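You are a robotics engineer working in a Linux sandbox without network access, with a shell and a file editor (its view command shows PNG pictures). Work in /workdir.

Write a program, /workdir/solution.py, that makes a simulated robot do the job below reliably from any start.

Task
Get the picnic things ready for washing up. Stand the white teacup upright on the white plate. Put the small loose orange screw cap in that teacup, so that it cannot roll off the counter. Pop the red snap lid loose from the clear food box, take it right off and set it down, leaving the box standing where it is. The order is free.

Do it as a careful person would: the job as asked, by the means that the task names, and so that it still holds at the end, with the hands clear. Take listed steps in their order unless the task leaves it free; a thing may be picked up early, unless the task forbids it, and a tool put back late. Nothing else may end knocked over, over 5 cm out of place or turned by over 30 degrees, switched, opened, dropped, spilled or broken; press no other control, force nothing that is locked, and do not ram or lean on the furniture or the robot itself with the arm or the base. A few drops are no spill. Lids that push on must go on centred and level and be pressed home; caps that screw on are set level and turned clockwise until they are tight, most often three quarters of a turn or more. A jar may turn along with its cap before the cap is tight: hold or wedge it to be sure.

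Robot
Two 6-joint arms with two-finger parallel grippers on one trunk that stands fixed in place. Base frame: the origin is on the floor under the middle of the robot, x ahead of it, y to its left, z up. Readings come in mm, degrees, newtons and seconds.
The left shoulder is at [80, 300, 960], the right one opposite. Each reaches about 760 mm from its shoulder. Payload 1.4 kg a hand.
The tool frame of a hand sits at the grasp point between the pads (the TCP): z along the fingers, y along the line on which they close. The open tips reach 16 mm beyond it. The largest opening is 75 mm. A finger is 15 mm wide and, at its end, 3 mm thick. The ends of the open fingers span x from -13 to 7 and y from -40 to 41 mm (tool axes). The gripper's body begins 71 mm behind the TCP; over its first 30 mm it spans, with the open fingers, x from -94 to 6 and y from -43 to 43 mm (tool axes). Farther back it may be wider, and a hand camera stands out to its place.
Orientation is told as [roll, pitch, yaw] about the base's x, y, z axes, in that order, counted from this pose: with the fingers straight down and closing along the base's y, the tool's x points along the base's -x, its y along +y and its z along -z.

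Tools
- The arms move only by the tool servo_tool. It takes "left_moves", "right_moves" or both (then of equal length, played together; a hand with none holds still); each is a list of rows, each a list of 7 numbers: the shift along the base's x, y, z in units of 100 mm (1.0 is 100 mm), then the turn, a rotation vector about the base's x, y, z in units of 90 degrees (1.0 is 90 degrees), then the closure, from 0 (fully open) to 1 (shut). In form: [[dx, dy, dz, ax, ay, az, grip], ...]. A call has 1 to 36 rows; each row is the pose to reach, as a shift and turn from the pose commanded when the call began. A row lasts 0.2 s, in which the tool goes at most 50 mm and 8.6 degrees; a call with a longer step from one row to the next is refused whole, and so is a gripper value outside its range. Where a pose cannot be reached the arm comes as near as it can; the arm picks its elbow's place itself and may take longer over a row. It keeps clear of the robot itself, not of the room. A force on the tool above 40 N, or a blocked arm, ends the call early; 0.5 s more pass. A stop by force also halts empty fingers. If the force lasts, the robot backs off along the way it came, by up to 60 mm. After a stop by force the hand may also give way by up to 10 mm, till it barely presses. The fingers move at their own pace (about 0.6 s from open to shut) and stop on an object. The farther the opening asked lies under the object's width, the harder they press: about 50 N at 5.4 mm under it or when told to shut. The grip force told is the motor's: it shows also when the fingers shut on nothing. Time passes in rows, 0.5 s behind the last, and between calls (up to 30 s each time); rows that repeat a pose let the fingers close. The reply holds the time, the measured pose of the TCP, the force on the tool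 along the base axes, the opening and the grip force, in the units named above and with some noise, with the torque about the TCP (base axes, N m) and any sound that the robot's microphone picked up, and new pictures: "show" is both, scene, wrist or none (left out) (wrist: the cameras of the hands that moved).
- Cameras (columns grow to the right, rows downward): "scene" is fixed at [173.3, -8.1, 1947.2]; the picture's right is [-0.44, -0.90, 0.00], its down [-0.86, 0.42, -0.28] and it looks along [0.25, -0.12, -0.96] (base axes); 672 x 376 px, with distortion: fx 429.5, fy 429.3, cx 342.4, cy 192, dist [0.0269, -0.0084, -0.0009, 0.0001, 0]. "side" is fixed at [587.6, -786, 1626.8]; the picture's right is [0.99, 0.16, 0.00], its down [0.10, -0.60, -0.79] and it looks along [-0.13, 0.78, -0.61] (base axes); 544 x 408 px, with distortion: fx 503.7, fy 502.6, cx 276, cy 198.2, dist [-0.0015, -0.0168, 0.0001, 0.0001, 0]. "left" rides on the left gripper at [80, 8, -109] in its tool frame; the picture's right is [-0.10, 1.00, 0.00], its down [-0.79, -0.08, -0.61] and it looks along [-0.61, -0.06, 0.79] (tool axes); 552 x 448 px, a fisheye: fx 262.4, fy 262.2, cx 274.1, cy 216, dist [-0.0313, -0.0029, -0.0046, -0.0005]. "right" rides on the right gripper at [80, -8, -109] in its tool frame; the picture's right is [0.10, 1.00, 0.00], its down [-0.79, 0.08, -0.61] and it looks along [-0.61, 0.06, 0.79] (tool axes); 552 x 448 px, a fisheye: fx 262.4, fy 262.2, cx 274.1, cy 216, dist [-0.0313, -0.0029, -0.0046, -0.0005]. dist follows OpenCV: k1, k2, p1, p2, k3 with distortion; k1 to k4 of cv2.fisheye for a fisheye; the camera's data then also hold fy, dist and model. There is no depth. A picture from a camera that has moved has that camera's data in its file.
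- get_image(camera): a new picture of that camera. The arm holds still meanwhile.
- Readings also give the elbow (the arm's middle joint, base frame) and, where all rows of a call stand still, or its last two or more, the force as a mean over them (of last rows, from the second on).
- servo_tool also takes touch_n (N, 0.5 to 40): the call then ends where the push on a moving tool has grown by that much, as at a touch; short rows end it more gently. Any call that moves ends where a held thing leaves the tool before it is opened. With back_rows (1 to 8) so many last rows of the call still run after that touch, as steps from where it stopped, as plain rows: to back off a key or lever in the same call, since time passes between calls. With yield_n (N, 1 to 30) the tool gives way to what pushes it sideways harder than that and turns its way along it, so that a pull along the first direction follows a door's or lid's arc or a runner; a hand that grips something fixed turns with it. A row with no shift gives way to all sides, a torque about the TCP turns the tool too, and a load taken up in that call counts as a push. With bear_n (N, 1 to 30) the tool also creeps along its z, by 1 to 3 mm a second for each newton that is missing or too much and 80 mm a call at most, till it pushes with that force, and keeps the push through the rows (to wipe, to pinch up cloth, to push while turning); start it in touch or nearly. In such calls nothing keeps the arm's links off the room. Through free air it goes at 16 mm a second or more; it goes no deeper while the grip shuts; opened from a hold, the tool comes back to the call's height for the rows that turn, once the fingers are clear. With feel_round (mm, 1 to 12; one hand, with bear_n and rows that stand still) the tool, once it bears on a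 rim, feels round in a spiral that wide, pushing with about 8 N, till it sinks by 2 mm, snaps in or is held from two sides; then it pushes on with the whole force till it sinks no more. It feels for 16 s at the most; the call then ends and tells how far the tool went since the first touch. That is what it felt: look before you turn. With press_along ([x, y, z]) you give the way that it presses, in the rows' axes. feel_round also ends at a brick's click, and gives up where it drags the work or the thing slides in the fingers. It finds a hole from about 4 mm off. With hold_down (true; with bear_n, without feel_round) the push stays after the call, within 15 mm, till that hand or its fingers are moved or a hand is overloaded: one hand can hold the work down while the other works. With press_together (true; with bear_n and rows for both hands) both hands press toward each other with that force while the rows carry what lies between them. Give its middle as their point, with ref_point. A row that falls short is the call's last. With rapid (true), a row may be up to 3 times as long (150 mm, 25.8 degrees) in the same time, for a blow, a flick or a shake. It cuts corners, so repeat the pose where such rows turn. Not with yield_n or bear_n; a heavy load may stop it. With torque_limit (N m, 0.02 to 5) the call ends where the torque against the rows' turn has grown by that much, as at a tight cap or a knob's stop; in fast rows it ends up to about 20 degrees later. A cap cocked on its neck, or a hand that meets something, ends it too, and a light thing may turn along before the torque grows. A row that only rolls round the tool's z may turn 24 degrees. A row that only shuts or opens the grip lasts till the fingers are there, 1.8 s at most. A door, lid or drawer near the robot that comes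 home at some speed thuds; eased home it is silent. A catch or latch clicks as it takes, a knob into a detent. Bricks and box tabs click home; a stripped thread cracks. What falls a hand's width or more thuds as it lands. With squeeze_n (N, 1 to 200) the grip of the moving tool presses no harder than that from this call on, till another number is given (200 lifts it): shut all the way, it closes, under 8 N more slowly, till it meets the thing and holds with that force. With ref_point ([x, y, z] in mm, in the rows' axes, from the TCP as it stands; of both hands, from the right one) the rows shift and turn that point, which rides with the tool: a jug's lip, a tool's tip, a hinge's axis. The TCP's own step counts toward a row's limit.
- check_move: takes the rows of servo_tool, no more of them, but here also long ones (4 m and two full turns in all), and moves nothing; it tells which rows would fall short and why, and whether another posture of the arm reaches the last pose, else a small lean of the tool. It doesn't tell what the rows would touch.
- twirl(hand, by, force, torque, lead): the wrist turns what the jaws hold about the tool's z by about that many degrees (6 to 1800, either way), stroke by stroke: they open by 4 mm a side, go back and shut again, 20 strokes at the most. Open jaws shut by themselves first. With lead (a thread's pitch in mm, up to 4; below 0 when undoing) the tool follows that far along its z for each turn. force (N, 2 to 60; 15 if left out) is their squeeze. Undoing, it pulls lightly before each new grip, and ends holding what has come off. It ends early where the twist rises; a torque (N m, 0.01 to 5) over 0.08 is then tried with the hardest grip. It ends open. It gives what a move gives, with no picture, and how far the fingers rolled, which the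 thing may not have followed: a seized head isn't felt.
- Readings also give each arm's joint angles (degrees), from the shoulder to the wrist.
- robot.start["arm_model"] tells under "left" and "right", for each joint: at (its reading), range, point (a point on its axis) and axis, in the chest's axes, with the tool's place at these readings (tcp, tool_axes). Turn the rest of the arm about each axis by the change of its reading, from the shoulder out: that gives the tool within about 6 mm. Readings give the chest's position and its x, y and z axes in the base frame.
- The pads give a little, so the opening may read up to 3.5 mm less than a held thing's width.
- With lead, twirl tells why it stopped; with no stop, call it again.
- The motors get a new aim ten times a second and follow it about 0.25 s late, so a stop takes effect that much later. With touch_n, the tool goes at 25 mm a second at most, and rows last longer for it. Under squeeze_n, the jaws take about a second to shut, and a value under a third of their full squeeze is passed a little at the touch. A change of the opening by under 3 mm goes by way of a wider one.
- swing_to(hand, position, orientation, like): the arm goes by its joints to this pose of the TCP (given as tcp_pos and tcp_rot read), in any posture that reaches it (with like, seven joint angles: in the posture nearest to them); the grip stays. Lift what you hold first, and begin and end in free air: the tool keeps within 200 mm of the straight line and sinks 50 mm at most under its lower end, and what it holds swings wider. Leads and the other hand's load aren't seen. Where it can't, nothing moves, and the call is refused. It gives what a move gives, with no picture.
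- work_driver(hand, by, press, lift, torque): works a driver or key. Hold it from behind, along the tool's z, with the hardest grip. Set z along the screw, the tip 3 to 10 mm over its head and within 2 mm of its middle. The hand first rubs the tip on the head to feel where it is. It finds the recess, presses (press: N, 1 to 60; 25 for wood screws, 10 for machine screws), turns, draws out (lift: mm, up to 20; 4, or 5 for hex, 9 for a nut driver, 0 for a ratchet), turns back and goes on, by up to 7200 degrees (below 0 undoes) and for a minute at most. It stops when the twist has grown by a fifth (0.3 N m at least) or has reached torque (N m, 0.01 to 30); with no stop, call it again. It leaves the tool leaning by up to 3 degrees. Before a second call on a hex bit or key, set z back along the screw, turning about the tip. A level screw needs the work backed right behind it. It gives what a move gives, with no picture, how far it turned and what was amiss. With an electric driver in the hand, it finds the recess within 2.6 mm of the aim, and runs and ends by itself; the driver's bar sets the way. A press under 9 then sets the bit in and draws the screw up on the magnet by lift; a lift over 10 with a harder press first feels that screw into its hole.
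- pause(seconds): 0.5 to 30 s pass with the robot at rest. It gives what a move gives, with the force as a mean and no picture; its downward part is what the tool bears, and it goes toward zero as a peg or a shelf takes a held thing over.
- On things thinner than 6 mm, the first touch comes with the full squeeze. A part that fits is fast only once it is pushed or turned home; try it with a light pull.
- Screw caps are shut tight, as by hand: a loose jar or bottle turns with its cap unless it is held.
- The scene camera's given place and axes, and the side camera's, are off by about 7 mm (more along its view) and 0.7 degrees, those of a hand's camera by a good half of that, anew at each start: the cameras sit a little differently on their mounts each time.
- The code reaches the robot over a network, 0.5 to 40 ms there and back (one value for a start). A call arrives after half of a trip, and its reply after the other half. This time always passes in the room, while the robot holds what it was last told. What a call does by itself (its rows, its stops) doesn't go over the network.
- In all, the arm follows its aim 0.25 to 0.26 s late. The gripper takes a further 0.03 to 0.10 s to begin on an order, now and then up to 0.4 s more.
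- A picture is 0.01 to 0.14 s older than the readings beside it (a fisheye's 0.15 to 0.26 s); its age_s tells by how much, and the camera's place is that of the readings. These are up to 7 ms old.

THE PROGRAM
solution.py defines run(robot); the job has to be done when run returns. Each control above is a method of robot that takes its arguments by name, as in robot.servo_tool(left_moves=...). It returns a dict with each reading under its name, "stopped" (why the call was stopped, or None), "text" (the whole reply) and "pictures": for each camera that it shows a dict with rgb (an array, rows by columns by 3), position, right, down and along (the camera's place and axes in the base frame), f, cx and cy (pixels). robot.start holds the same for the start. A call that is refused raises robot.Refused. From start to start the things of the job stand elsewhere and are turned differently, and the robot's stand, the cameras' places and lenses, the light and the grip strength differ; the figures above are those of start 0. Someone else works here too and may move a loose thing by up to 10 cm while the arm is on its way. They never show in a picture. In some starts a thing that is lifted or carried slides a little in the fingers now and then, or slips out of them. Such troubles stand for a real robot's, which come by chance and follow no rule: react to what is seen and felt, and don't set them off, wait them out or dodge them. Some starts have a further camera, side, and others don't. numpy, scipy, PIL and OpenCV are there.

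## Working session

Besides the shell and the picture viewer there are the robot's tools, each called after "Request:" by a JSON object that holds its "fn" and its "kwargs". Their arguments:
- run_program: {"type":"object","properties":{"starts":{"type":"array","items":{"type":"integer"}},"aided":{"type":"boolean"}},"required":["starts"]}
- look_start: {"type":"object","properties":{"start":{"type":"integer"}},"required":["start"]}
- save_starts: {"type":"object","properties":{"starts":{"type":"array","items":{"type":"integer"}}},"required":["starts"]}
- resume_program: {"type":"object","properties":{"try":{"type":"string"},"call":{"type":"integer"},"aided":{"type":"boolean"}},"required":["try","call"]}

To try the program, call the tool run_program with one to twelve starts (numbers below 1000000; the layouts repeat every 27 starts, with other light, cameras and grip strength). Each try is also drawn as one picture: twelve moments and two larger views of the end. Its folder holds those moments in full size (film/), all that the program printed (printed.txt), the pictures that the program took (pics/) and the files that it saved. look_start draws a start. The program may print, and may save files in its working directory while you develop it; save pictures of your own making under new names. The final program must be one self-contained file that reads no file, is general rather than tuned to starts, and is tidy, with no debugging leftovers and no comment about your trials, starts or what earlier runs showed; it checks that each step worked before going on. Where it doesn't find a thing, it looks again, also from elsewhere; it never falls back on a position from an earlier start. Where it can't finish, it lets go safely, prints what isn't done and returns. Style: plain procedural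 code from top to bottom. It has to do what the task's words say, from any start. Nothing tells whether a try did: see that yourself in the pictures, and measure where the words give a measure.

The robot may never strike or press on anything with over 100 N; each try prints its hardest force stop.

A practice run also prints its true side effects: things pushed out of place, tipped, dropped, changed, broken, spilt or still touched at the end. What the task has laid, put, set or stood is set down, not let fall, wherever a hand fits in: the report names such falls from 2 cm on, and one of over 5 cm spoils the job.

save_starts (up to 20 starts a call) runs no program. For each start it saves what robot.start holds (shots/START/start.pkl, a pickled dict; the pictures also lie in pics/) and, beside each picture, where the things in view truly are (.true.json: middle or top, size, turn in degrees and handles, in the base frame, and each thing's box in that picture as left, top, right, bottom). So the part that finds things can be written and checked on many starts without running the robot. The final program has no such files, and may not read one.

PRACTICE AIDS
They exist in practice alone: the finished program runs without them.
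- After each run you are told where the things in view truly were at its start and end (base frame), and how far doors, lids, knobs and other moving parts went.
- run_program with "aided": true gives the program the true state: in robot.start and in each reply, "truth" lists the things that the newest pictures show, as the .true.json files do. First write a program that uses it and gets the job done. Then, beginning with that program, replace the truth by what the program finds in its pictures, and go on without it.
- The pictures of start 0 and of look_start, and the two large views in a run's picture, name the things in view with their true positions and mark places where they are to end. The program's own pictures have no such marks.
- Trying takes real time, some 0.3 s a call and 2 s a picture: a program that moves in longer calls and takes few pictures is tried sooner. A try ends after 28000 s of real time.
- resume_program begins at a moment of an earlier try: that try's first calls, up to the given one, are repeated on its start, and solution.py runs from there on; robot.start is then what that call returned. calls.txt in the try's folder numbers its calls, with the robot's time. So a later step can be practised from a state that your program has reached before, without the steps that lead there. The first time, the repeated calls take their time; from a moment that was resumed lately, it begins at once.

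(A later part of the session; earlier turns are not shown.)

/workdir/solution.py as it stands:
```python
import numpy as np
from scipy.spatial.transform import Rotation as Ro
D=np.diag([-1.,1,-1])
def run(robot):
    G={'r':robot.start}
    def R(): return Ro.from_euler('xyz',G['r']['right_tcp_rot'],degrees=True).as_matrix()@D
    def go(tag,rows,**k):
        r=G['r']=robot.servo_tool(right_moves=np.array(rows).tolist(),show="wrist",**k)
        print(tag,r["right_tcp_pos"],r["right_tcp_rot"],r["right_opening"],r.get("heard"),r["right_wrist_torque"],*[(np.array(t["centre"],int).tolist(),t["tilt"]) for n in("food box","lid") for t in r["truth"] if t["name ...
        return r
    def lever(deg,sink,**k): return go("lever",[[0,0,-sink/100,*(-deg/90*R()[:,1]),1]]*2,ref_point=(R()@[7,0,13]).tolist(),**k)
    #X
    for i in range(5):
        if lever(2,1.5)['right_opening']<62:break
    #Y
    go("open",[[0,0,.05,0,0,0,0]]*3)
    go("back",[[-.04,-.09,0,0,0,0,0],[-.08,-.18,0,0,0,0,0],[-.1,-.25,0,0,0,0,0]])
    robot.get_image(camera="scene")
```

```bash
cd /workdir; ls; ls src dev; wc -l src/*.py; cat dev/build.sh; cat src/a_head.py
```

```text
dev
pics
runs
shots
solution.py
src
start0
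dev:
V.npy
a.png
base.py
build.sh
cam.py
cams.pkl
e1.py
e10.py
e11.py
e12.py
e13.py
e14.py
e2.py
e3.py
e4.py
e5.py
e6.py
e7.py
e8.py
e9.py
err.pkl
ev.sh
fitlid.py
kin.py
lg.sh
lib.py
m0.png
m1.png
m2.png
mk.sh
poses.pkl
reg.py
sheet.py
show.sh
src_bak1
summ.py
t1.py
t10.py
t11.py
t12.py
t13.py
t14.py
t15.py
t16.py
t17.py
t18.py
t19.py
t2.py
t20.py
t21.py
t22.py
t23.py
t24.py
t3.py
t4.py
t5.py
t6.py
t7.py
t8.py
t9.py
true.py
v3.py
view.py
x1.py
xb.sh

src:
a_head.py
b_cal.py
c_find.py
d_move.py
e_plan.py
f_steps.py
z_run.py
  170 src/a_head.py
  216 src/b_cal.py
  201 src/c_find.py
  230 src/d_move.py
  172 src/e_plan.py
  389 src/f_steps.py
   86 src/z_run.py
 1464 total
cd /workdir; if [ "$1" = final ]; then cat src/*.py | grep -v '# DEV$' > solution.py; else cat src/*.py > solution.py; fi; python3 -m py_compile solution.py; rm -rf __pycache__
"""Picnic things: cap into the teacup, teacup onto the plate, snap lid off the food box.

Units are mm and degrees, in the base frame. A pose is a pair (TCP, rotation matrix).
"""
import pickle  # DEV
import re

import cv2
import numpy as np
from scipy.optimize import least_squares
from scipy.spatial.transform import Rotation

HANDS = ("left", "right")
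OTHER = {"left": "right", "right": "left"}
UP = np.array([0.0, 0.0, 1.0])
DOWN = np.diag([-1.0, 1.0, -1.0])

# The counter and the sizes of the things.
COUNTER = 914.0
FRONT_EDGE = 370.0
BACK_ROW = 715.0
PLATE_RADIUS, PLATE_HEIGHT, PLATE_FLOOR = 99.5, 20.0, 9.0
CUP_RADIUS, CUP_HEIGHT, CUP_FLOOR, CUP_TAPER = 43.0, 62.0, 8.0, 8.0
CUP_PROFILE = np.array([[18, 0], [19, 4], [29, 12], [36, 23], [40, 38], [43, 62.0]])
CAP_RADIUS, CAP_HEIGHT = 13.5, 16.0
LID_LENGTH, LID_WIDTH, LID_CORNER, LID_HEIGHT, LID_SEAT = 168.0, 96.0, 28.0, 17.0, 51.0
LID_FLAPS = 4.0  # how high the flaps at its corners keep the lid over the counter
LEAST_HOLD = {"cap": 11.0, "cup": 2.0, "box": 61.0, "lid": 11.0}  # openings under which a grip has failed

# The arms: links, limits and friction of yaw, shoulder, elbow, wrist, swing and roll.
ARM_BASE = {"left": np.array([60.0, 300.0, 960.0]), "right": np.array([60.0, -300.0, 960.0])}
SHOULDER_OFFSET, ELBOW_BEND = 20.0, 13.78
LINKS = np.array([264.0, 252.3, 74.0])
WRIST_TO_TCP = np.array([44.3, 0.0, 166.2])
JOINT_LOW = np.array([-120.0, -88.0, 28.0, -88.0, 2.0, -118.0])
JOINT_HIGH = np.array([120.0, 118.0, 175.0, 88.0, 178.0, 118.0])
FRICTION = np.array([0.2, 0.55, 0.45, 0.4, 0.3, 0.3])
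FULL_OPENING = 75.0
FINGER_OUTLINE = np.array([
    [8.3, 23.2, -62.7], [8.3, 22.1, -54.7], [8.3, 6.8, -17.7], [8.3, 3.2, -0.7], [8.3, 1.9, 9.9],
    [6.8, 0, 13.1], [-1.2, 0, 13.8], [-14.4, 0, 2.3], [-25.5, 0, -14.7], [-39.4, 0, -35.7]])

S = {}  # what is known at present: readings, calibration, places of the things
LOG = open("log.txt", "w", buffering=1)  # DEV
def log(*a): print(*[np.round(x, 1).tolist() if isinstance(x, (np.ndarray, float)) else x for x in a], file=LOG)  # DEV


# ---------------------------------------------------------------- geometry and kinematics

def about(axis, degrees):
    """Rotation about the x, y or z axis (0, 1 or 2)."""
    c, s = np.cos(np.radians(degrees)), np.sin(np.radians(degrees))
    i, j = (axis + 1) % 3, (axis + 2) % 3
    rot = np.eye(3)
    rot[i, i], rot[i, j], rot[j, i], rot[j, j] = c, -s, s, c
    return rot


def turn(vector):
    return Rotation.from_rotvec(np.radians(vector)).as_matrix()


def turn_between(first, second):
    return np.degrees(Rotation.from_matrix(second @ first.T).as_rotvec())


def heading(degrees):
    return about(2, degrees)[:, 0]


def bearing(vector):
    return np.degrees(np.arctan2(vector[1], vector[0]))


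def wrap(degrees):
    return (degrees + 180) % 360 - 180


def gap(first, second):
    """Distance as seen from above."""
    return np.linalg.norm(np.asarray(first)[..., :2] - np.asarray(second)[..., :2], axis=-1)


def attitude(azimuth, tilt, roll=0.0):
    """The tool pointing toward azimuth, raised by tilt from straight down."""
    return about(2, azimuth) @ about(1, -tilt) @ about(2, roll) @ DOWN


def pose_with(tool_point, place, rot):
    """The pose that puts a point of the tool frame at a place."""
    return place - rot @ tool_point, rot


def shifted(pose, shift):
    return pose[0] + shift, pose[1]


def forward(hand, q):
    pitch = q[1] + q[2] + q[3]
    slopes = np.radians([q[1], q[1] + q[2] - ELBOW_BEND, pitch])
    wrist = [SHOULDER_OFFSET + LINKS @ np.sin(slopes), 0, LINKS @ np.cos(slopes)]
    plane = about(2, q[0])
    rot = plane @ about(1, pitch - 180) @ about(0, q[4] - 90) @ about(2, q[5]) @ DOWN
    return ARM_BASE[hand] + plane @ wrist + rot @ WRIST_TO_TCP, rot


def inverse(hand, pose):
    """Joint angles of a pose; out of reach, the elbow comes out straight."""
    wrist = pose[0] - pose[1] @ WRIST_TO_TCP - ARM_BASE[hand]
    yaw = bearing(wrist)
    m = about(2, -yaw) @ pose[1] @ DOWN
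    pitch = np.arctan2(m[0, 2], m[2, 2]) + np.pi
    out = np.hypot(wrist[0], wrist[1]) - SHOULDER_OFFSET - LINKS[2] * np.sin(pitch)
    rise = wrist[2] - LINKS[2] * np.cos(pitch)
    upper, fore = LINKS[:2]
    bend = np.arccos(np.clip((out**2 + rise**2 - upper**2 - fore**2) / (2 * upper * fore), -1, 1))
    shoulder = np.arctan2(out, rise) - np.arctan2(fore * np.sin(bend), upper + fore * np.cos(bend))
    angles = [shoulder, bend, pitch - shoulder - bend,
              np.arccos(np.clip(m[1, 2], -1, 1)), np.arctan2(m[1, 0], m[1, 1])]
    return np.r_[yaw, np.degrees(angles) + [0, ELBOW_BEND, -ELBOW_BEND, 0, 0]]


# ---------------------------------------------------------------- cameras

def axes(cam):
    return np.array([cam["right"], cam["down"], cam["along"]], float)


def placed(cam, position, frame):
    return {**cam, "position": position, "right": frame[0], "down": frame[1], "along": frame[2]}


def project(cam, points):
    v = (points - np.asarray(cam["position"])) @ axes(cam).T
    k = cam["dist"]
    if cam.get("model") == "fisheye":
        r = np.hypot(v[..., 0], v[..., 1]) + 1e-9
        t = np.arctan2(r, v[..., 2])
        u = np.minimum(t, 1.3)**2
        s = t * (1 + u * (k[0] + u * (k[1] + u * (k[2] + u * k[3])))) / r
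        x, y = v[..., 0] * s, v[..., 1] * s
    else:
        a, b = v[..., 0] / v[..., 2], v[..., 1] / v[..., 2]
        u = a * a + b * b
        s = 1 + u * (k[0] + u * (k[1] + u * k[4]))
        x = a * s + 2 * k[2] * a * b + k[3] * (u + 2 * a * a)
        y = b * s + 2 * k[3] * a * b + k[2] * (u + 2 * b * b)
    return np.stack([cam["cx"] + cam["f"] * x, cam["cy"] + cam["fy"] * y], -1)


def in_view(cam, pixels):
    height, width = cam["rgb"].shape[:2]
    x, y = pixels[..., 0], pixels[..., 1]
    seen = (x > 1) & (x < width - 2) & (y > 1) & (y < height - 2)
    if cam.get("model") == "fisheye":
        seen &= np.hypot(x - cam["cx"], y - cam["cy"]) < cam["f"]
    return seen


def sample(image, pixels):
    return cv2.remap(image, pixels.astype(np.float32), None, cv2.INTER_LINEAR)


def top_view(cam, image, z, xs, ys):
    """The image laid onto the level plane at z (rows along x), and where it is in view."""
    x, y = np.meshgrid(xs, ys, indexing="ij")
    pixels = project(cam, np.dstack([x, y, np.full(x.shape, z)]))
    return sample(image, pixels), in_view(cam, pixels)
```

```bash
cd /workdir; cat src/b_cal.py src/c_find.py
```

```text
# ---------------------------------------------------------------- calibration
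# The readings and the cameras' given places are off. Each hand picture is matched with the
# scene picture by the counter's grain; a Kalman filter turns the matches into the errors of
# the scene camera (turn, shift) and of each arm (joints, hand, and a part that comes and goes).

CELL = 2.0
MAP_X, MAP_Y = np.arange(FRONT_EDGE - 20, 900, CELL), np.arange(-760, 600, CELL)
SCENE_SPREAD = [0.6, 0.6, 0.6, 6, 6, 10]
ARM_SPREAD = [0.8, 0.7, 1.3, 2.5, 1.8, 1.8, 0.4, 0.4, 0.4, 1, 1, 1.5, 0.4, 6, 6, 3]
PASSING_SPREAD = np.array([0.35, 0.35, 0.35, 1.0, 1.0, 1.0])
ARM_ERRORS = {"left": np.arange(6, 28), "right": np.arange(28, 50)}
BACKLASH = np.array([0.22, 0.06, 0.06, 0.12, 0.24, 0.22])
SAG = np.array([0, 0, 0, 0.6, 0.6, 0])


def note_pose(hand, pose):
    change = inverse(hand, pose) - inverse(hand, S["read"].get(hand, pose))
    S["slack"][hand] = np.clip(S["slack"][hand] + change / 0.3, -1, 1)
    S["read"][hand] = pose


def note(reply):
    """Take in a reply's readings."""
    S["reply"] = reply
    S["truth"] = reply.get("truth") or S.get("truth")  # DEV
    for hand in HANDS:
        rot = Rotation.from_euler("xyz", reply[hand + "_tcp_rot"], degrees=True).as_matrix()
        note_pose(hand, (np.array(reply[hand + "_tcp_pos"], float), rot @ DOWN))


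def read_joints(hand):
    return inverse(hand, S["read"][hand])


def opening(hand):
    return S["reply"][hand + "_opening"]


def joint_errors(hand, q, e):
    """Offsets, backlash on the side of the last motion, and the wrist's sag."""
    pitch, swing = np.radians([q[1:4].sum(), q[4]])
    lever = np.array([0, 0, 0, np.sin(pitch), -np.cos(pitch) * np.cos(swing), 0])
    return e[:6] - (1 + e[12]) * BACKLASH * S["slack"][hand] + SAG * lever


def corrected(hand, q, errors):
    e = errors[ARM_ERRORS[hand]]
    place, rot = forward(hand, q + joint_errors(hand, q, e))
    return place + rot @ e[9:12] + e[13:16] + e[19:], turn(e[16:19]) @ rot @ turn(e[6:9])


def true_pose(hand):
    return corrected(hand, read_joints(hand), S["errors"])


def joints_for(hand, pose):
    """The joint readings at which the hand truly has this pose."""
    e = S["errors"][ARM_ERRORS[hand]]
    rot = turn(-e[16:19]) @ pose[1] @ turn(-e[6:9])
    q = inverse(hand, (pose[0] - rot @ e[9:12] - e[13:16] - e[19:], rot))
    return q - joint_errors(hand, q, e)


def scene_camera(cam, errors):
    return placed(cam, np.asarray(cam["position"]) + errors[3:6], axes(cam) @ turn(errors[:3]).T)


def hand_camera(hand, cam, errors):
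    place, rot = corrected(hand, read_joints(hand), errors)
    offset, frame = S["mount"][hand]
    return placed(cam, place + rot @ offset, frame @ rot.T)


def measure_mount(hand, cam):
    """The camera's place in the tool frame, from the outline of the fingers in its picture."""
    place, rot = S["read"][hand]
    cam = placed(cam, (cam["position"] - place) @ rot, axes(cam) @ rot)
    points, steps = [], []
    for side in (1, -1):
        corners = (FINGER_OUTLINE + [0, opening(hand) / 2, 0]) * [1, side, 1]
        for a, b in zip(corners[:-1], corners[1:]):
            points.append(a + (np.arange(8) + 0.5)[:, None] / 8 * (b - a))
            steps.append(np.tile((b - a) * 0.01 * side, (8, 1)))
    points, steps = np.vstack(points), np.vstack(steps)
    light = np.log(cv2.GaussianBlur(cam["rgb"].astype(np.float32), (0, 0), 0.6) + 20)
    light = 3 * light - 2 * light.mean(2, keepdims=True)
    along = project(cam, points + steps) - project(cam, points)
    length = np.linalg.norm(along, axis=1, keepdims=True)
    across = 0.8 * along[:, ::-1] * [1, -1] / length
    weight = np.sqrt(length.reshape(-1, 8).mean(1))
    best = np.zeros(3)
    for span, wide, deep in ((10, 21, 7), (1.5, 7, 9), (0.4, 5, 7)):
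        line = np.linspace(-span, span, wide)
        grid = np.stack(np.meshgrid(line, line, np.linspace(-1.5 * span, 1.5 * span, deep)), -1)
        shifts = best + grid.reshape(-1, 3) @ axes(cam)
        pixels = project(cam, points + shifts[:, None])
        edge = sample(light, pixels + across) - sample(light, pixels - across)
        edge = np.linalg.norm(edge.reshape(len(shifts), -1, 8, 3).mean(2), axis=2)
        best = shifts[(np.sqrt(edge + 0.02) @ weight).argmax()]
    return cam["position"] - best, axes(cam)


def grain(gray, seen):
    """Band-passed log brightness: the counter's pattern without light and shade."""
    weight = seen.astype(np.float32)
    light = np.log(gray + 8) * weight
    fine, broad = (cv2.GaussianBlur(light, (0, 0), s) / (cv2.GaussianBlur(weight, (0, 0), s) + 1e-4)
                   for s in (0.7, 4))
    return np.clip(fine - broad, -0.5, 0.5) * weight


def gray_of(cam):
    return cam["rgb"].astype(np.float32).mean(2)


def peak_offset(before, peak, after):
    return 0.5 * (before - after) / (before - 2 * peak + after - 1e-9)


def match_grain(scene, cam, search, half=11):
    """Places of the same patches of counter, as the scene camera and as the hand camera have them."""
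    centre = cam["position"]
    span = min(330, 3.5 * (centre[2] - COUNTER) + 90)
    xs, ys = MAP_X[abs(MAP_X - centre[0]) < span], MAP_Y[abs(MAP_Y - centre[1]) < span]
    if min(len(xs), len(ys)) < 3 * half:
        return np.zeros((2, 0, 3))
    wide = [v[0] + CELL * np.arange(-search, len(v) + search) for v in (xs, ys)]
    pattern = grain(*top_view(scene, gray_of(scene), COUNTER, *wide))
    fine = [v[0] + CELL / 2 * (np.arange(2 * len(v)) - 0.5) for v in (xs, ys)]
    view, seen = top_view(cam, gray_of(cam), COUNTER, *fine)
    view = cv2.resize(cv2.GaussianBlur(view, (0, 0), 1.5), (len(ys), len(xs)), interpolation=cv2.INTER_AREA)
    seen = seen[::2, ::2] & seen[1::2, 1::2]
    view, size, pairs = grain(view, seen), 2 * half + 1, []
    for i in range(0, len(xs) - size, half):
        for j in range(0, len(ys) - size, half):
            patch = view[i:i + size, j:j + size]
            if seen[i:i + size, j:j + size].mean() < 0.9 or patch.std() < 0.02:
                continue
            window = pattern[i:i + size + 2 * search, j:j + size + 2 * search]
            fit = cv2.matchTemplate(window, patch, cv2.TM_CCOEFF_NORMED)
            a, b = np.unravel_index(fit.argmax(), fit.shape)
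            if fit[a, b] > 0.5 and 0 < min(a, b) and max(a, b) < 2 * search:
                shift = [a - search + peak_offset(*fit[a - 1:a + 2, b]),
                         b - search + peak_offset(*fit[a, b - 1:b + 2]), 0]
                spot = np.array([xs[i + half], ys[j + half], COUNTER])
                pairs.append([spot + CELL * np.array(shift), spot])
    return np.array(pairs).reshape(-1, 2, 3).transpose(1, 0, 2)


def plane_slopes(cam, spots):
    """How points seen on the counter move as the camera turns and shifts: (n, 2, 6)."""
    rays = spots - cam["position"]
    moves = np.stack([np.radians(np.cross(e, rays)) for e in np.eye(3)] + [e + 0 * rays for e in np.eye(3)], -1)
    return moves[:, :2] - (rays[:, :2] / rays[:, 2:])[..., None] * moves[:, 2:]


def camera_slopes(hand, cam, errors):
    """How the hand camera turns and shifts with each error: (6, errors)."""
    slopes = np.zeros((6, len(errors)))
    here = hand_camera(hand, cam, errors)
    for k in ARM_ERRORS[hand]:
        there = hand_camera(hand, cam, errors + 0.01 * np.eye(len(errors))[k])
        slopes[:, k] = 100 * np.r_[turn_between(axes(here).T, axes(there).T), there["position"] - here["position"]]
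    return slopes


def calibrate(hand, picture):
    """Learn from a hand picture; tells how many patches of counter agreed."""
    passing = ARM_ERRORS[hand][16:]
    q = read_joints(hand)
    keep = np.ones(len(S["errors"]))
    keep[passing] = 0.9 * np.exp(-np.abs(q - S["looked_from"].get(hand, q)).sum() / 60)
    prior, spread = S["errors"] * keep, S["spread"] * np.outer(keep, keep)
    spread[passing, passing] += (1 - keep[passing]**2) * PASSING_SPREAD**2
    S["errors"], S["spread"], S["looked_from"][hand] = prior, spread, q
    errors, agreed = prior, 0
    for search, tolerance in ((24, 5.0), (8, 3.0), (4, 1.5))[S["good_looks"][hand] >= 3:]:
        scene, cam = scene_camera(S["scene"], errors), hand_camera(hand, picture, errors)
        there, here = match_grain(scene, cam, search)
        if len(here) < 10:
            return 0
        _, inliers = cv2.findHomography(*[(v - cam["position"])[:, :2] for v in (here, there)], cv2.RANSAC, tolerance)
        if inliers is None or inliers.sum() < 10:
            return 0
        there, here = there[inliers[:, 0] > 0], here[inliers[:, 0] > 0]
        slopes = plane_slopes(cam, here) @ camera_slopes(hand, picture, errors)
        slopes[..., :6] = -plane_slopes(scene, there)
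        miss = (there - here)[:, :2] + slopes @ (errors - prior)
        noise = (0.6 + (gap(here, cam["position"]) / 300)**2) * np.sqrt(max(1, len(here) / 40))
        left = np.zeros(len(here))
        for _ in range(4):
            weight = 1 / noise**2 / (1 + left**2)
            certainty = np.linalg.inv(spread) + np.einsum("n,nai,naj->ij", weight, slopes, slopes)
            change = np.linalg.solve(certainty, np.einsum("n,nai,na->i", weight, slopes, miss))
            left = np.linalg.norm(miss - slopes @ change, axis=1)
        errors, agreed = prior + change, int((left < 1.5).sum())
    surprise = change @ np.linalg.solve(spread, change)
    log("    look", hand, agreed, len(here), "surprise", surprise, "moved", corrected(hand, q, errors)[0] - corrected(hand, q, prior)[0], "scene", errors[:6])  # DEV
    if agreed < 10 or surprise > 2 * agreed + 20:
        return 0
    S["errors"], S["spread"] = errors, np.linalg.inv(certainty)
    S["good_looks"][hand] += agreed >= 25
    return agreed


def begin_calibration(start):
    spread = np.r_[SCENE_SPREAD, ARM_SPREAD, PASSING_SPREAD, ARM_SPREAD, PASSING_SPREAD]
    S.update(read={}, scene=start["pictures"]["scene"], errors=np.zeros(len(spread)),
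             spread=np.diag(spread**2), looked_from={}, good_looks=dict.fromkeys(HANDS, 0),
             slack={hand: np.zeros(6) for hand in HANDS})
    note(start)
    S["mount"] = {hand: measure_mount(hand, start["pictures"][hand]) for hand in HANDS}
    for hand in HANDS:
        calibrate(hand, start["pictures"][hand])


# ---------------------------------------------------------------- finding the things
# A thing's place is [x, y, z of its foot, yaw]. Its outline is fitted to the edges of its tint.

EDGE_CONTRAST = {"plate": 0.3, "cup": 0.3, "cap": 0.3, "lid": 0.4}
ROUND_THINGS = {"plate": (PLATE_RADIUS, PLATE_HEIGHT, 7), "cup": (CUP_RADIUS, CUP_HEIGHT, 14),
                "cap": (CAP_RADIUS, 11, 8)}  # radius and height of the rim, and the room around it
HANDLE = np.array([[54, 0, 57], [59, 0, 55], [63, 0, 51], [65, 0, 45.0]])


def ring(radius, z, count=48):
    angles = np.linspace(0, 2 * np.pi, count, endpoint=False)
    return np.c_[radius * np.cos(angles), radius * np.sin(angles), np.full(count, z)]


def shape_of(thing):
    if thing == "plate":
        return np.vstack([ring(PLATE_RADIUS, PLATE_HEIGHT - 2), ring(PLATE_RADIUS - 1, PLATE_HEIGHT)])
    if thing == "cup":
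        return np.vstack([ring(r, z) for r, z in CUP_PROFILE])
    if thing == "cap":
        return np.vstack([ring(CAP_RADIUS, 0), ring(CAP_RADIUS - 0.5, CAP_HEIGHT)])
    straight = np.array([LID_LENGTH, LID_WIDTH, 0]) / 2 - [LID_CORNER, LID_CORNER, 0]
    levels = ((0, 0), (0, LID_HEIGHT - 5), (1.5, LID_HEIGHT - 1.5), (5, LID_HEIGHT))
    corners = np.vstack([ring(LID_CORNER - inset, z) for inset, z in levels])
    return corners + np.sign(corners) * straight


def at_place(points, place):
    return points @ about(2, place[3]).T + place[:3]


def tint(cam, thing):
    """An image in which the thing stands out by its colour."""
    red, green, blue = cv2.split(cv2.GaussianBlur(cam["rgb"].astype(np.float32), (0, 0), 0.6))
    r, g, b = np.log(red + 12), np.log(green + 12), np.log(blue + 12)
    if thing == "cap":
        strength = np.maximum(np.minimum(red - blue, 2.5 * (green - blue) + 20), 0)
        return (np.minimum(r - b, 2.2 * (g - b) + 0.2) + np.log(strength + 15)) / 2
    if thing == "lid":
        return np.minimum(r - g, r - 2 * g + b)
    return np.minimum(r, b)


def outline(cam, points, count=72):
    """Evenly spread points on the silhouette, and its outward normals in the picture."""
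    rays = points - cam["position"]
    ahead = rays.mean(0) / np.linalg.norm(rays.mean(0))
    across = np.linalg.svd(ahead[None])[2][1:]
    flat = rays @ across.T / np.maximum(rays @ ahead, 1)[:, None]
    hull = cv2.convexHull(flat.astype(np.float32), returnPoints=False)[:, 0]
    hull = np.r_[hull, hull[0]]
    way = np.r_[0, np.cumsum(np.linalg.norm(np.diff(flat[hull], axis=0), axis=1))]
    marks = np.linspace(0, way[-1], count, endpoint=False)
    edge = np.stack([np.interp(marks, way, points[hull, k]) for k in range(3)], 1)
    pixels = project(cam, edge)
    normals = (np.roll(pixels, -1, 0) - np.roll(pixels, 1, 0))[:, ::-1] * [1, -1]
    normals /= np.linalg.norm(normals, axis=1, keepdims=True) + 1e-9
    return edge, normals * np.sign((normals * (pixels - pixels.mean(0))).sum())


def unhidden(cam, pixels):
    """Which pixels are in view and not covered by the camera's own fingers."""
    seen = in_view(cam, pixels)
    if "fingers" in cam:
        seen &= sample(cam["fingers"], pixels.reshape(1, -1, 2)).reshape(seen.shape) == 0
    return seen


def fit_outline(cam, thing, guess, reach, free_height=False):
    """The place that fits best within reach of the guess, and the share of the outline seen there."""
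    image, shape, place = tint(cam, thing), shape_of(thing), np.array(guess, float)
    pixels_per_mm = cam["f"] / np.linalg.norm(place[:3] - cam["position"])
    loose = np.array([1, 1, free_height, thing == "lid"], float)
    share = 0.0
    for span in np.maximum(np.array([1, 0.6, 0.3, 0.15]) * reach * pixels_per_mm, 2.5):
        edge, normals = outline(cam, at_place(shape, place))
        pixels = project(cam, edge)
        offsets = np.arange(-span - 1.5, span + 1.6, 0.25)
        probes = pixels[:, None] + offsets[:, None] * normals[:, None]
        values, seen = sample(image, probes), unhidden(cam, probes)
        drop = (values[:, :-12] - values[:, 12:]) * (seen[:, :-12] & seen[:, 12:])
        sharp = (values[:, 3:-9] - values[:, 9:-3]) * (drop > EDGE_CONTRAST[thing])
        offset = offsets[6:-6][(sharp * (1 - 0.4 * (offsets[6:-6] / span)**2)).argmax(1)]
        found = sharp.max(1) > 0
        if found.sum() < 12:
            return np.array(guess, float), 0.0
        local = (edge - place[:3]) @ about(2, place[3])

        def misses(change):
            moved = project(cam, at_place(local, place + change * loose)) - pixels
            return np.r_[((moved * normals).sum(1) - offset)[found], 0.05 * change]

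        fit = least_squares(misses, np.zeros(4), loss="cauchy", f_scale=max(0.8, span / 3))
        place = place + fit.x * loose
        agree = np.abs(fit.fun[:-4]) < 1 + (1 + 0.012 * np.ptp(shape[:, 0])) * pixels_per_mm
        share = agree.sum() / max(unhidden(cam, pixels).sum(), len(pixels) / 2)
    return place, share


def handle_direction(cam, place):
    image, yaws, scores = tint(cam, "cup"), np.arange(-180, 180, 4), []
    for yaw in yaws:
        rows = np.stack([at_place(HANDLE + [0, side, 0], np.r_[place[:3], yaw]) for side in (0, -11, 11)])
        middle, one, other = sample(image, project(cam, rows))
        scores.append((middle - 0.7 * np.maximum(one, other) - 0.3 * np.minimum(one, other)).mean())
    return yaws[np.argmax(scores)]


def guesses_for(cam, thing, foot):
    """Likely places of a thing anywhere on the front part of the counter."""
    xs, ys = np.arange(FRONT_EDGE - 120, BACK_ROW + 150, 2.5), np.arange(-750, 700, 2.5)
    allowed = ((xs > FRONT_EDGE) & (xs < BACK_ROW + 15))[:, None]
    if thing == "lid":
        view, seen = top_view(cam, tint(cam, thing), foot + LID_HEIGHT - 5, xs, ys)
        red = cv2.morphologyEx(((view > 0.45) & seen).astype(np.uint8), cv2.MORPH_CLOSE, np.ones((5, 5)))
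        blobs = cv2.findContours(red, cv2.RETR_EXTERNAL, cv2.CHAIN_APPROX_NONE)[0]
        guesses = []
        for blob in sorted(blobs, key=cv2.contourArea, reverse=True)[:2]:
            corners = cv2.boxPoints(cv2.minAreaRect(blob))[:, ::-1] * 2.5 + [xs[0], ys[0]]
            long_side = max(np.diff(corners[:3], axis=0), key=np.linalg.norm)
            if np.linalg.norm(long_side) > 0.6 * LID_LENGTH:
                guesses.append(np.r_[corners.mean(0), foot, bearing(long_side)])
        return guesses
    radius, height, room = ROUND_THINGS[thing]
    view, seen = top_view(cam, tint(cam, thing), foot + height, xs, ys)
    view, steps = cv2.GaussianBlur(view, (0, 0), 0.8), []
    for way in ring(1, 0, 24)[:, :2]:
        inner, outer = (np.round(way * r / 2.5).astype(int) for r in (radius - 6.5, radius + room))
        steps.append((np.roll(view, inner, (0, 1)) - np.roll(view, outer, (0, 1))) * np.roll(seen, outer, (0, 1)))
    # Look-alikes, the white inside of a mug and the orange print on a bag, have blue around them.
    colour = top_view(cam, cam["rgb"], foot + height, xs, ys)[0]
    not_blue = (colour[..., 2] < 1.3 * colour[..., 0] + 15).astype(np.uint8)
    allowed = allowed & seen & (cv2.distanceTransform(not_blue, cv2.DIST_L2, 3) > 52 / 2.5)
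    score, guesses = np.sort(steps, 0)[4:12].mean(0) * allowed, []
    while score.max() > 1.2 * EDGE_CONTRAST[thing] and len(guesses) < 6:
        i, j = np.unravel_index(score.argmax(), score.shape)
        log("    guess", thing, xs[i], ys[j], round(float(score.max()) * 100))  # DEV
        guesses.append(np.array([xs[i], ys[j], foot, 0.0]))
        cv2.circle(score, (int(j), int(i)), int(radius / 2.5) + 4, 0, -1)
    return guesses


def colours(cam, place, radius, z):
    return sample(cam["rgb"], project(cam, at_place(ring(radius, z), place))[None])[0].astype(float)


def looks_right(cam, thing, place):
    if thing == "lid":
        return True
    radius, height, _ = ROUND_THINGS[thing]
    r, g, b = np.median(colours(cam, place, radius * (0.5 if thing == "cap" else 0.85), height), axis=0)
    return r > 1.7 * b and r > 1.2 * g > 1.4 * b if thing == "cap" else b > 0.62 * r


def find(cam, thing, foot):
    """The thing's place in a picture, or None."""
    for guess in guesses_for(cam, thing, foot):
        place, share = fit_outline(cam, thing, guess, 6 if thing == "cap" else 12)
        log("    try", thing, place, round(100 * share), looks_right(cam, thing, place))  # DEV
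        if share > 0.55 and looks_right(cam, thing, place):
            if thing == "cup":
                place[3] = handle_direction(cam, place)
            return place
    return None


def find_cup_on_plate(cam, plate):
    """White on white, the cup shows by its shade."""
    image, best = tint(cam, "cup"), (0.03, None)
    for spot in block(np.arange(-64, 65, 4), np.arange(-64, 65, 4), [PLATE_FLOOR]) + plate[:3]:
        inner, outer = sample(image, project(cam, spot + np.stack([ring(r, CUP_HEIGHT, 24) for r in (34, 50)])))
        score = np.sort(outer - inner)[4:14].mean()
        if score > best[0]:
            best = score, np.r_[spot, 0]
    log("  cup on plate", best[0] * 100, best[1])  # DEV
    return best[1]


def is_orange(colour):
    r, g, b = np.moveaxis(colour.astype(float), -1, 0)
    return (r > 2 * b + 15) & (r > 1.3 * g) & (g > 1.1 * b)


def cap_in_cup(cam, cup):
    """Whether enough orange shows through the cup's mouth."""
    mouth = block(np.arange(-36, 37, 1.5), np.arange(-36, 37, 1.5), [CUP_HEIGHT])
    pixels = project(cam, cup[:3] + mouth[gap(mouth, np.zeros(3)) < 36])
    orange = is_orange(sample(cam["rgb"], pixels[None])[0]) & unhidden(cam, pixels)
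    log("  orange", orange.sum() * 1.5**2)  # DEV
    return bool(orange.sum() * 1.5**2 > 90)


def box_foot_showing(cam, box):
    """How much greyer than the counter before it the place of the box's near wall looks, at its foot."""
    ahead, along = heading(box_axis(box) - 90), np.outer(np.linspace(-45, 25, 36), heading(box_axis(box)))
    rows = [box[:3] + along - back * ahead + z * UP for back, z in ((37, 5), (37, 8), (50, 0), (55, 0))]
    colour = np.log(sample(cam["rgb"], project(cam, np.array(rows))) + 10.0)
    warmth = colour[..., 0] - colour[..., 2]
    return np.median(warmth[2:]) - np.median(warmth[:2])
```

```bash
cd /workdir; cat src/d_move.py
```

```text
# ---------------------------------------------------------------- room around the hand

def line(*corners, spacing=6.0):
    corners = np.array(corners, float)
    return np.vstack([np.linspace(a, b, int(np.linalg.norm(b - a) / spacing) + 2)
                      for a, b in zip(corners[:-1], corners[1:])])


def block(xs, ys, zs):
    return np.stack(np.meshgrid(xs, ys, zs), -1).reshape(-1, 3).astype(float)


FINGER = np.vstack([
    line([8, 0, 12], [8, 0, -58]), line([8, 2, 12], [8, 7, -18], [8, 23, -58]),
    line([0, 0, 14], [-14, 0, 2], [-39, 0, -36], [-88, 0, -58]),
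    line([0, 2, 14], [-14, 3, 2], [-25, 6, -15], [-39, 13, -36], [-88, 23, -58], [8, 23, -58])])
BODY = np.vstack([
    block(np.linspace(-94, 6, 5), np.linspace(-52, 52, 5), [-68, -100]),
    block([62, 98], [-24, 0, 24], [-95, -128]), block([25, 45], [-15, 15], [-105]),
    block([-84, -44, -4], [-38, 0, 38], [-135, -170, -205])])


def finger_points(width, side):
    return (FINGER + [0, width / 2, 0]) * [1, side, 1]


def hand_points(pose, width, load=()):
    points = np.vstack([finger_points(width, 1), finger_points(width, -1), BODY, np.reshape(load, (-1, 3))])
    return points @ pose[1].T + pose[0]


def room_to(thing, place, points):
    """Distance of each point from a thing; the cup is hollow."""
    x, y, z = ((points - place[:3]) @ about(2, place[3])).T
    r = np.hypot(x, y)
    if thing == "cup":
        wall = line([0, CUP_FLOOR - 2], *(CUP_PROFILE[2:] - [1.5, 1]), spacing=3)
        body = np.hypot(r[:, None] - wall[:, 0], z[:, None] - wall[:, 1]).min(1) - 1.5
        return np.minimum(body, np.hypot(np.maximum(np.hypot(x - 54, z - 43) - 11, 0), y) - 5 + 99 * (r < 40))
    if thing == "plate":
        return np.maximum(r - PLATE_RADIUS, z - np.interp(r, [55, 95], [PLATE_FLOOR, PLATE_HEIGHT]))
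    if thing == "cap":
        return np.maximum(r - CAP_RADIUS, z - CAP_HEIGHT)
    beside = np.max([abs(x) - LID_LENGTH / 2, abs(y) - LID_WIDTH / 2, (abs(x) + abs(y) - 115) * 0.707], 0)
    return np.maximum(beside, z - LID_HEIGHT - (LID_SEAT if thing == "box" else 0))


def room(points, ignore=()):
    """The least distance of the points from the things and from the row of things at the back."""
    least = np.maximum(BACK_ROW + 10 - points[:, 0], points[:, 2] - COUNTER - 250).min()
    for thing, place in S["places"].items():
        if thing not in ignore:
            least = min(least, room_to(thing, place, points).min())
    return least


def headroom(points):
    """The least height of the points over the counter."""
    return np.maximum(points[:, 2] - COUNTER, FRONT_EDGE - points[:, 0]).min()


def freedom(hand, *poses):
    """How many degrees the joints stay from their limits at these poses."""
    q = np.array([joints_for(hand, pose) for pose in poses])
    return np.minimum(q - JOINT_LOW, JOINT_HIGH - q).min()


def azimuth_to(hand, place):
    return bearing(place[:3] - ARM_BASE[hand])


# ---------------------------------------------------------------- moving and looking

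PARKED = {"left": np.array([42.0, 2, 91, 82, 90, 0]), "right": np.array([-42.0, 2, 91, 82, 90, 0])}


def send(hand, aims, **options):
    """Command these poses, a row each. Tells whether the call ran through."""
    for first in range(0, len(aims), 20):
        place, rot = S["aim"][hand]
        part = aims[first:first + 20]
        rows = [[*((p - place) / 100), *(turn_between(rot, r) / 90), S["closure"][hand]] for p, r in part]
        reply = S["robot"].servo_tool(**{hand + "_moves": np.array(rows).tolist()}, **options)
        note(reply)
        S["aim"][hand] = part[-1]
        for sound in re.findall("pop|snap", str(reply.get("heard"))):
            S["latched"] = sound == "snap"
        extra = [l for l in reply["text"].split("\n") if not l.startswith(("left", "right", "t:", "chest"))]  # DEV
        log("     ", hand[0], "t", reply["t"], true_pose(hand)[0], "open", opening(hand), "F", reply[hand + "_contact_force"], reply["stopped"] or "", " | ".join(extra)[:300])  # DEV
        if reply["stopped"] or "out of reach" in reply["text"]:
            S["aim"][hand] = S["read"][hand]
            return False
    return True


def follow(hand, path, speed=44.0, trim=False):
    """Move through these joint readings, at speed mm a row at most, leading by the joints' friction."""
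    start, aim = read_joints(hand), inverse(hand, S["aim"][hand])
    side = S["friction"][hand]
    lead = aim - start - side
    if not trim:
        most = 1.6 if hand in S["load"] else 0.25
        lead = np.clip(lead, -most, most)
    aims = [aim]
    for a, b in zip([start, *path], path):
        side = np.where(abs(b - a) > 0.06, FRICTION * np.sign(b - a), side)
        aims += list(np.linspace(a, b, 12)[1:] + lead + side)
    poses = [forward(hand, q) for q in aims]
    effort = np.cumsum([0] + [max(np.linalg.norm(b[0] - a[0]) / speed, np.linalg.norm(turn_between(a[1], b[1])) / 7.6)
                              + 1e-6 for a, b in zip(poses, poses[1:])])
    marks = effort[-1] * (1 - np.cos(np.linspace(0, np.pi, int(effort[-1] * np.pi / 2) + 2)[1:])) / 2
    rows = np.stack([np.interp(np.r_[marks, marks[-1]], effort, q) for q in np.transpose(aims)], 1)
    ran = send(hand, [forward(hand, q) for q in rows])
    print(hand, *np.round(np.r_[start, aim, path[-1], aims[-1], read_joints(hand), side, lead], 3), int(trim), int(hand in S["load"]), speed, file=open("joints.txt", "a"))  # DEV
    S["friction"][hand] = np.clip(aims[-1] - read_joints(hand) - lead, -FRICTION, FRICTION) * ran
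    if not ran:
        raise RuntimeError(f"the {hand} arm was stopped: {S['reply']['stopped'] or 'out of reach'}")


def between(first, second, spacing=20.0):
    """Poses on the straight way from one to the other, without the first."""
    change = turn_between(first[1], second[1])
    count = int(max(np.linalg.norm(second[0] - first[0]) / spacing, np.linalg.norm(change) / 8)) + 1
    return [(first[0] + s * (second[0] - first[0]), turn(s * change) @ first[1]) for s in np.linspace(0, 1, count + 1)[1:]]


def straight(hand, *poses, speed=15.0):
    way = [p for a, b in zip([true_pose(hand), *poses], poses) for p in between(a, b)]
    follow(hand, [np.clip(joints_for(hand, p), JOINT_LOW - [0, 0, 8, 0, 0, 0], JOINT_HIGH) for p in way], speed)


def settle(hand, pose, tolerance=1.5, tries=3):
    """Trim what is left of the way to a pose; tells how far off the hand stays."""
    for left in range(tries, -1, -1):
        place, rot = true_pose(hand)
        miss = np.linalg.norm(pose[0] - place)
        if left == 0 or miss < tolerance and np.linalg.norm(turn_between(rot, pose[1])) < 2:
            log("    settled", miss, "after", tries - left)  # DEV
            return miss
        follow(hand, [np.clip(joints_for(hand, pose), JOINT_LOW - [0, 0, 8, 0, 0, 0], JOINT_HIGH)], 15, trim=True)


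def travel(hand, goal):
    """Go to these joint readings through free air, by way of a higher level where needed."""
    start, best = read_joints(hand), None
    width, load = max(opening(hand), FULL_OPENING * (1 - S["closure"][hand])), S["load"].get(hand, ())
    for lift in (0, 4, 8, 13, 20):
        rise = np.array([0, lift, 0, 0, 0, 0])
        path = [start - rise, goal - rise, goal] if lift else [goal]
        poses = [corrected(hand, q, S["errors"]) for a, b in zip([start, *path], path)
                 for q in np.linspace(a, b, int(abs(b - a).max() / 3) + 2)]
        clouds = [hand_points(pose, width, load) for pose in poses]
        free = np.array([min(room(c), headroom(c)) for c in clouds])
        need = [free[end] + 0.15 * np.array([np.linalg.norm(p[0] - poses[end][0]) for p in poses]) - 3 for end in (0, -1)]
        spare = (free - np.minimum(np.minimum(*need), 28)).min()
        if best is None or spare > best[0]:
            best = spare, path
        if spare >= 0:
            break
    log("   travel", hand, "lift", lift, "spare", best[0], "to", goal)  # DEV
    follow(hand, best[1])


def set_fingers(hand, width, **options):
    S["closure"][hand] = 1 - width / FULL_OPENING
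    send(hand, [S["aim"][hand]] * (7 if width == 0 else 3), **options)


def keep_hold(hand, points):
    """From now on these points ride with the hand."""
    place, rot = S["taken"][hand] = true_pose(hand)
    S["load"][hand] = (points - place) @ rot


def let_go(hand, width):
    set_fingers(hand, width)
    S["load"].pop(hand, None)


def park(hand):
    if abs(read_joints(hand) - PARKED[hand]).max() > 8:
        travel(hand, PARKED[hand])


def go_over(hand, pose):
    """Go to a pose in free air, with the other hand out of the way."""
    park(OTHER[hand])
    travel(hand, joints_for(hand, pose))


def picture(camera):
    reply = S["robot"].get_image(camera=camera)
    S["truth"] = reply.get("truth") or S.get("truth")  # DEV
    return reply["pictures"][camera]


def keep(cam, name):  # DEV
    S["shots"] = S.get("shots", 0) + 1  # DEV
    pickle.dump({"cam": cam, "places": S["places"], "truth": S.get("truth"), "pose": {h: true_pose(h) for h in HANDS}, "load": S["load"]}, open(f"v{S['shots']:03d}_{name}.pkl", "wb"))  # DEV
    log("    picture", S["shots"], name)  # DEV
    return cam  # DEV
# DEV
# DEV
def look_from_above():
    cam = scene_camera(picture("scene"), S["errors"])
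    keep(cam, "scene")  # DEV
    return cam


def look(hand):
    """A picture of the hand's camera, placed by the counter's grain, with the fingers masked."""
    cam = picture(hand)
    calibrate(hand, cam)
    cam = hand_camera(hand, cam, S["errors"])
    place, rot = true_pose(hand)
    cam["fingers"] = np.zeros(cam["rgb"].shape[:2], np.uint8)
    for side in (1, -1):
        pixels = project(cam, finger_points(opening(hand), side) @ rot.T + place)
        cv2.fillConvexPoly(cam["fingers"], cv2.convexHull(np.round(pixels).astype(np.int32)), 255)
    cam["fingers"] = cv2.dilate(cam["fingers"], np.ones((5, 5)))
    keep(cam, hand)  # DEV
    return cam


def begin(robot):
    begin_calibration(robot.start)
    S.update(robot=robot, aim=dict(S["read"]), friction={hand: np.zeros(6) for hand in HANDS},
             closure=dict.fromkeys(HANDS, 0.0), load={}, taken={}, places={}, latched=True)
```

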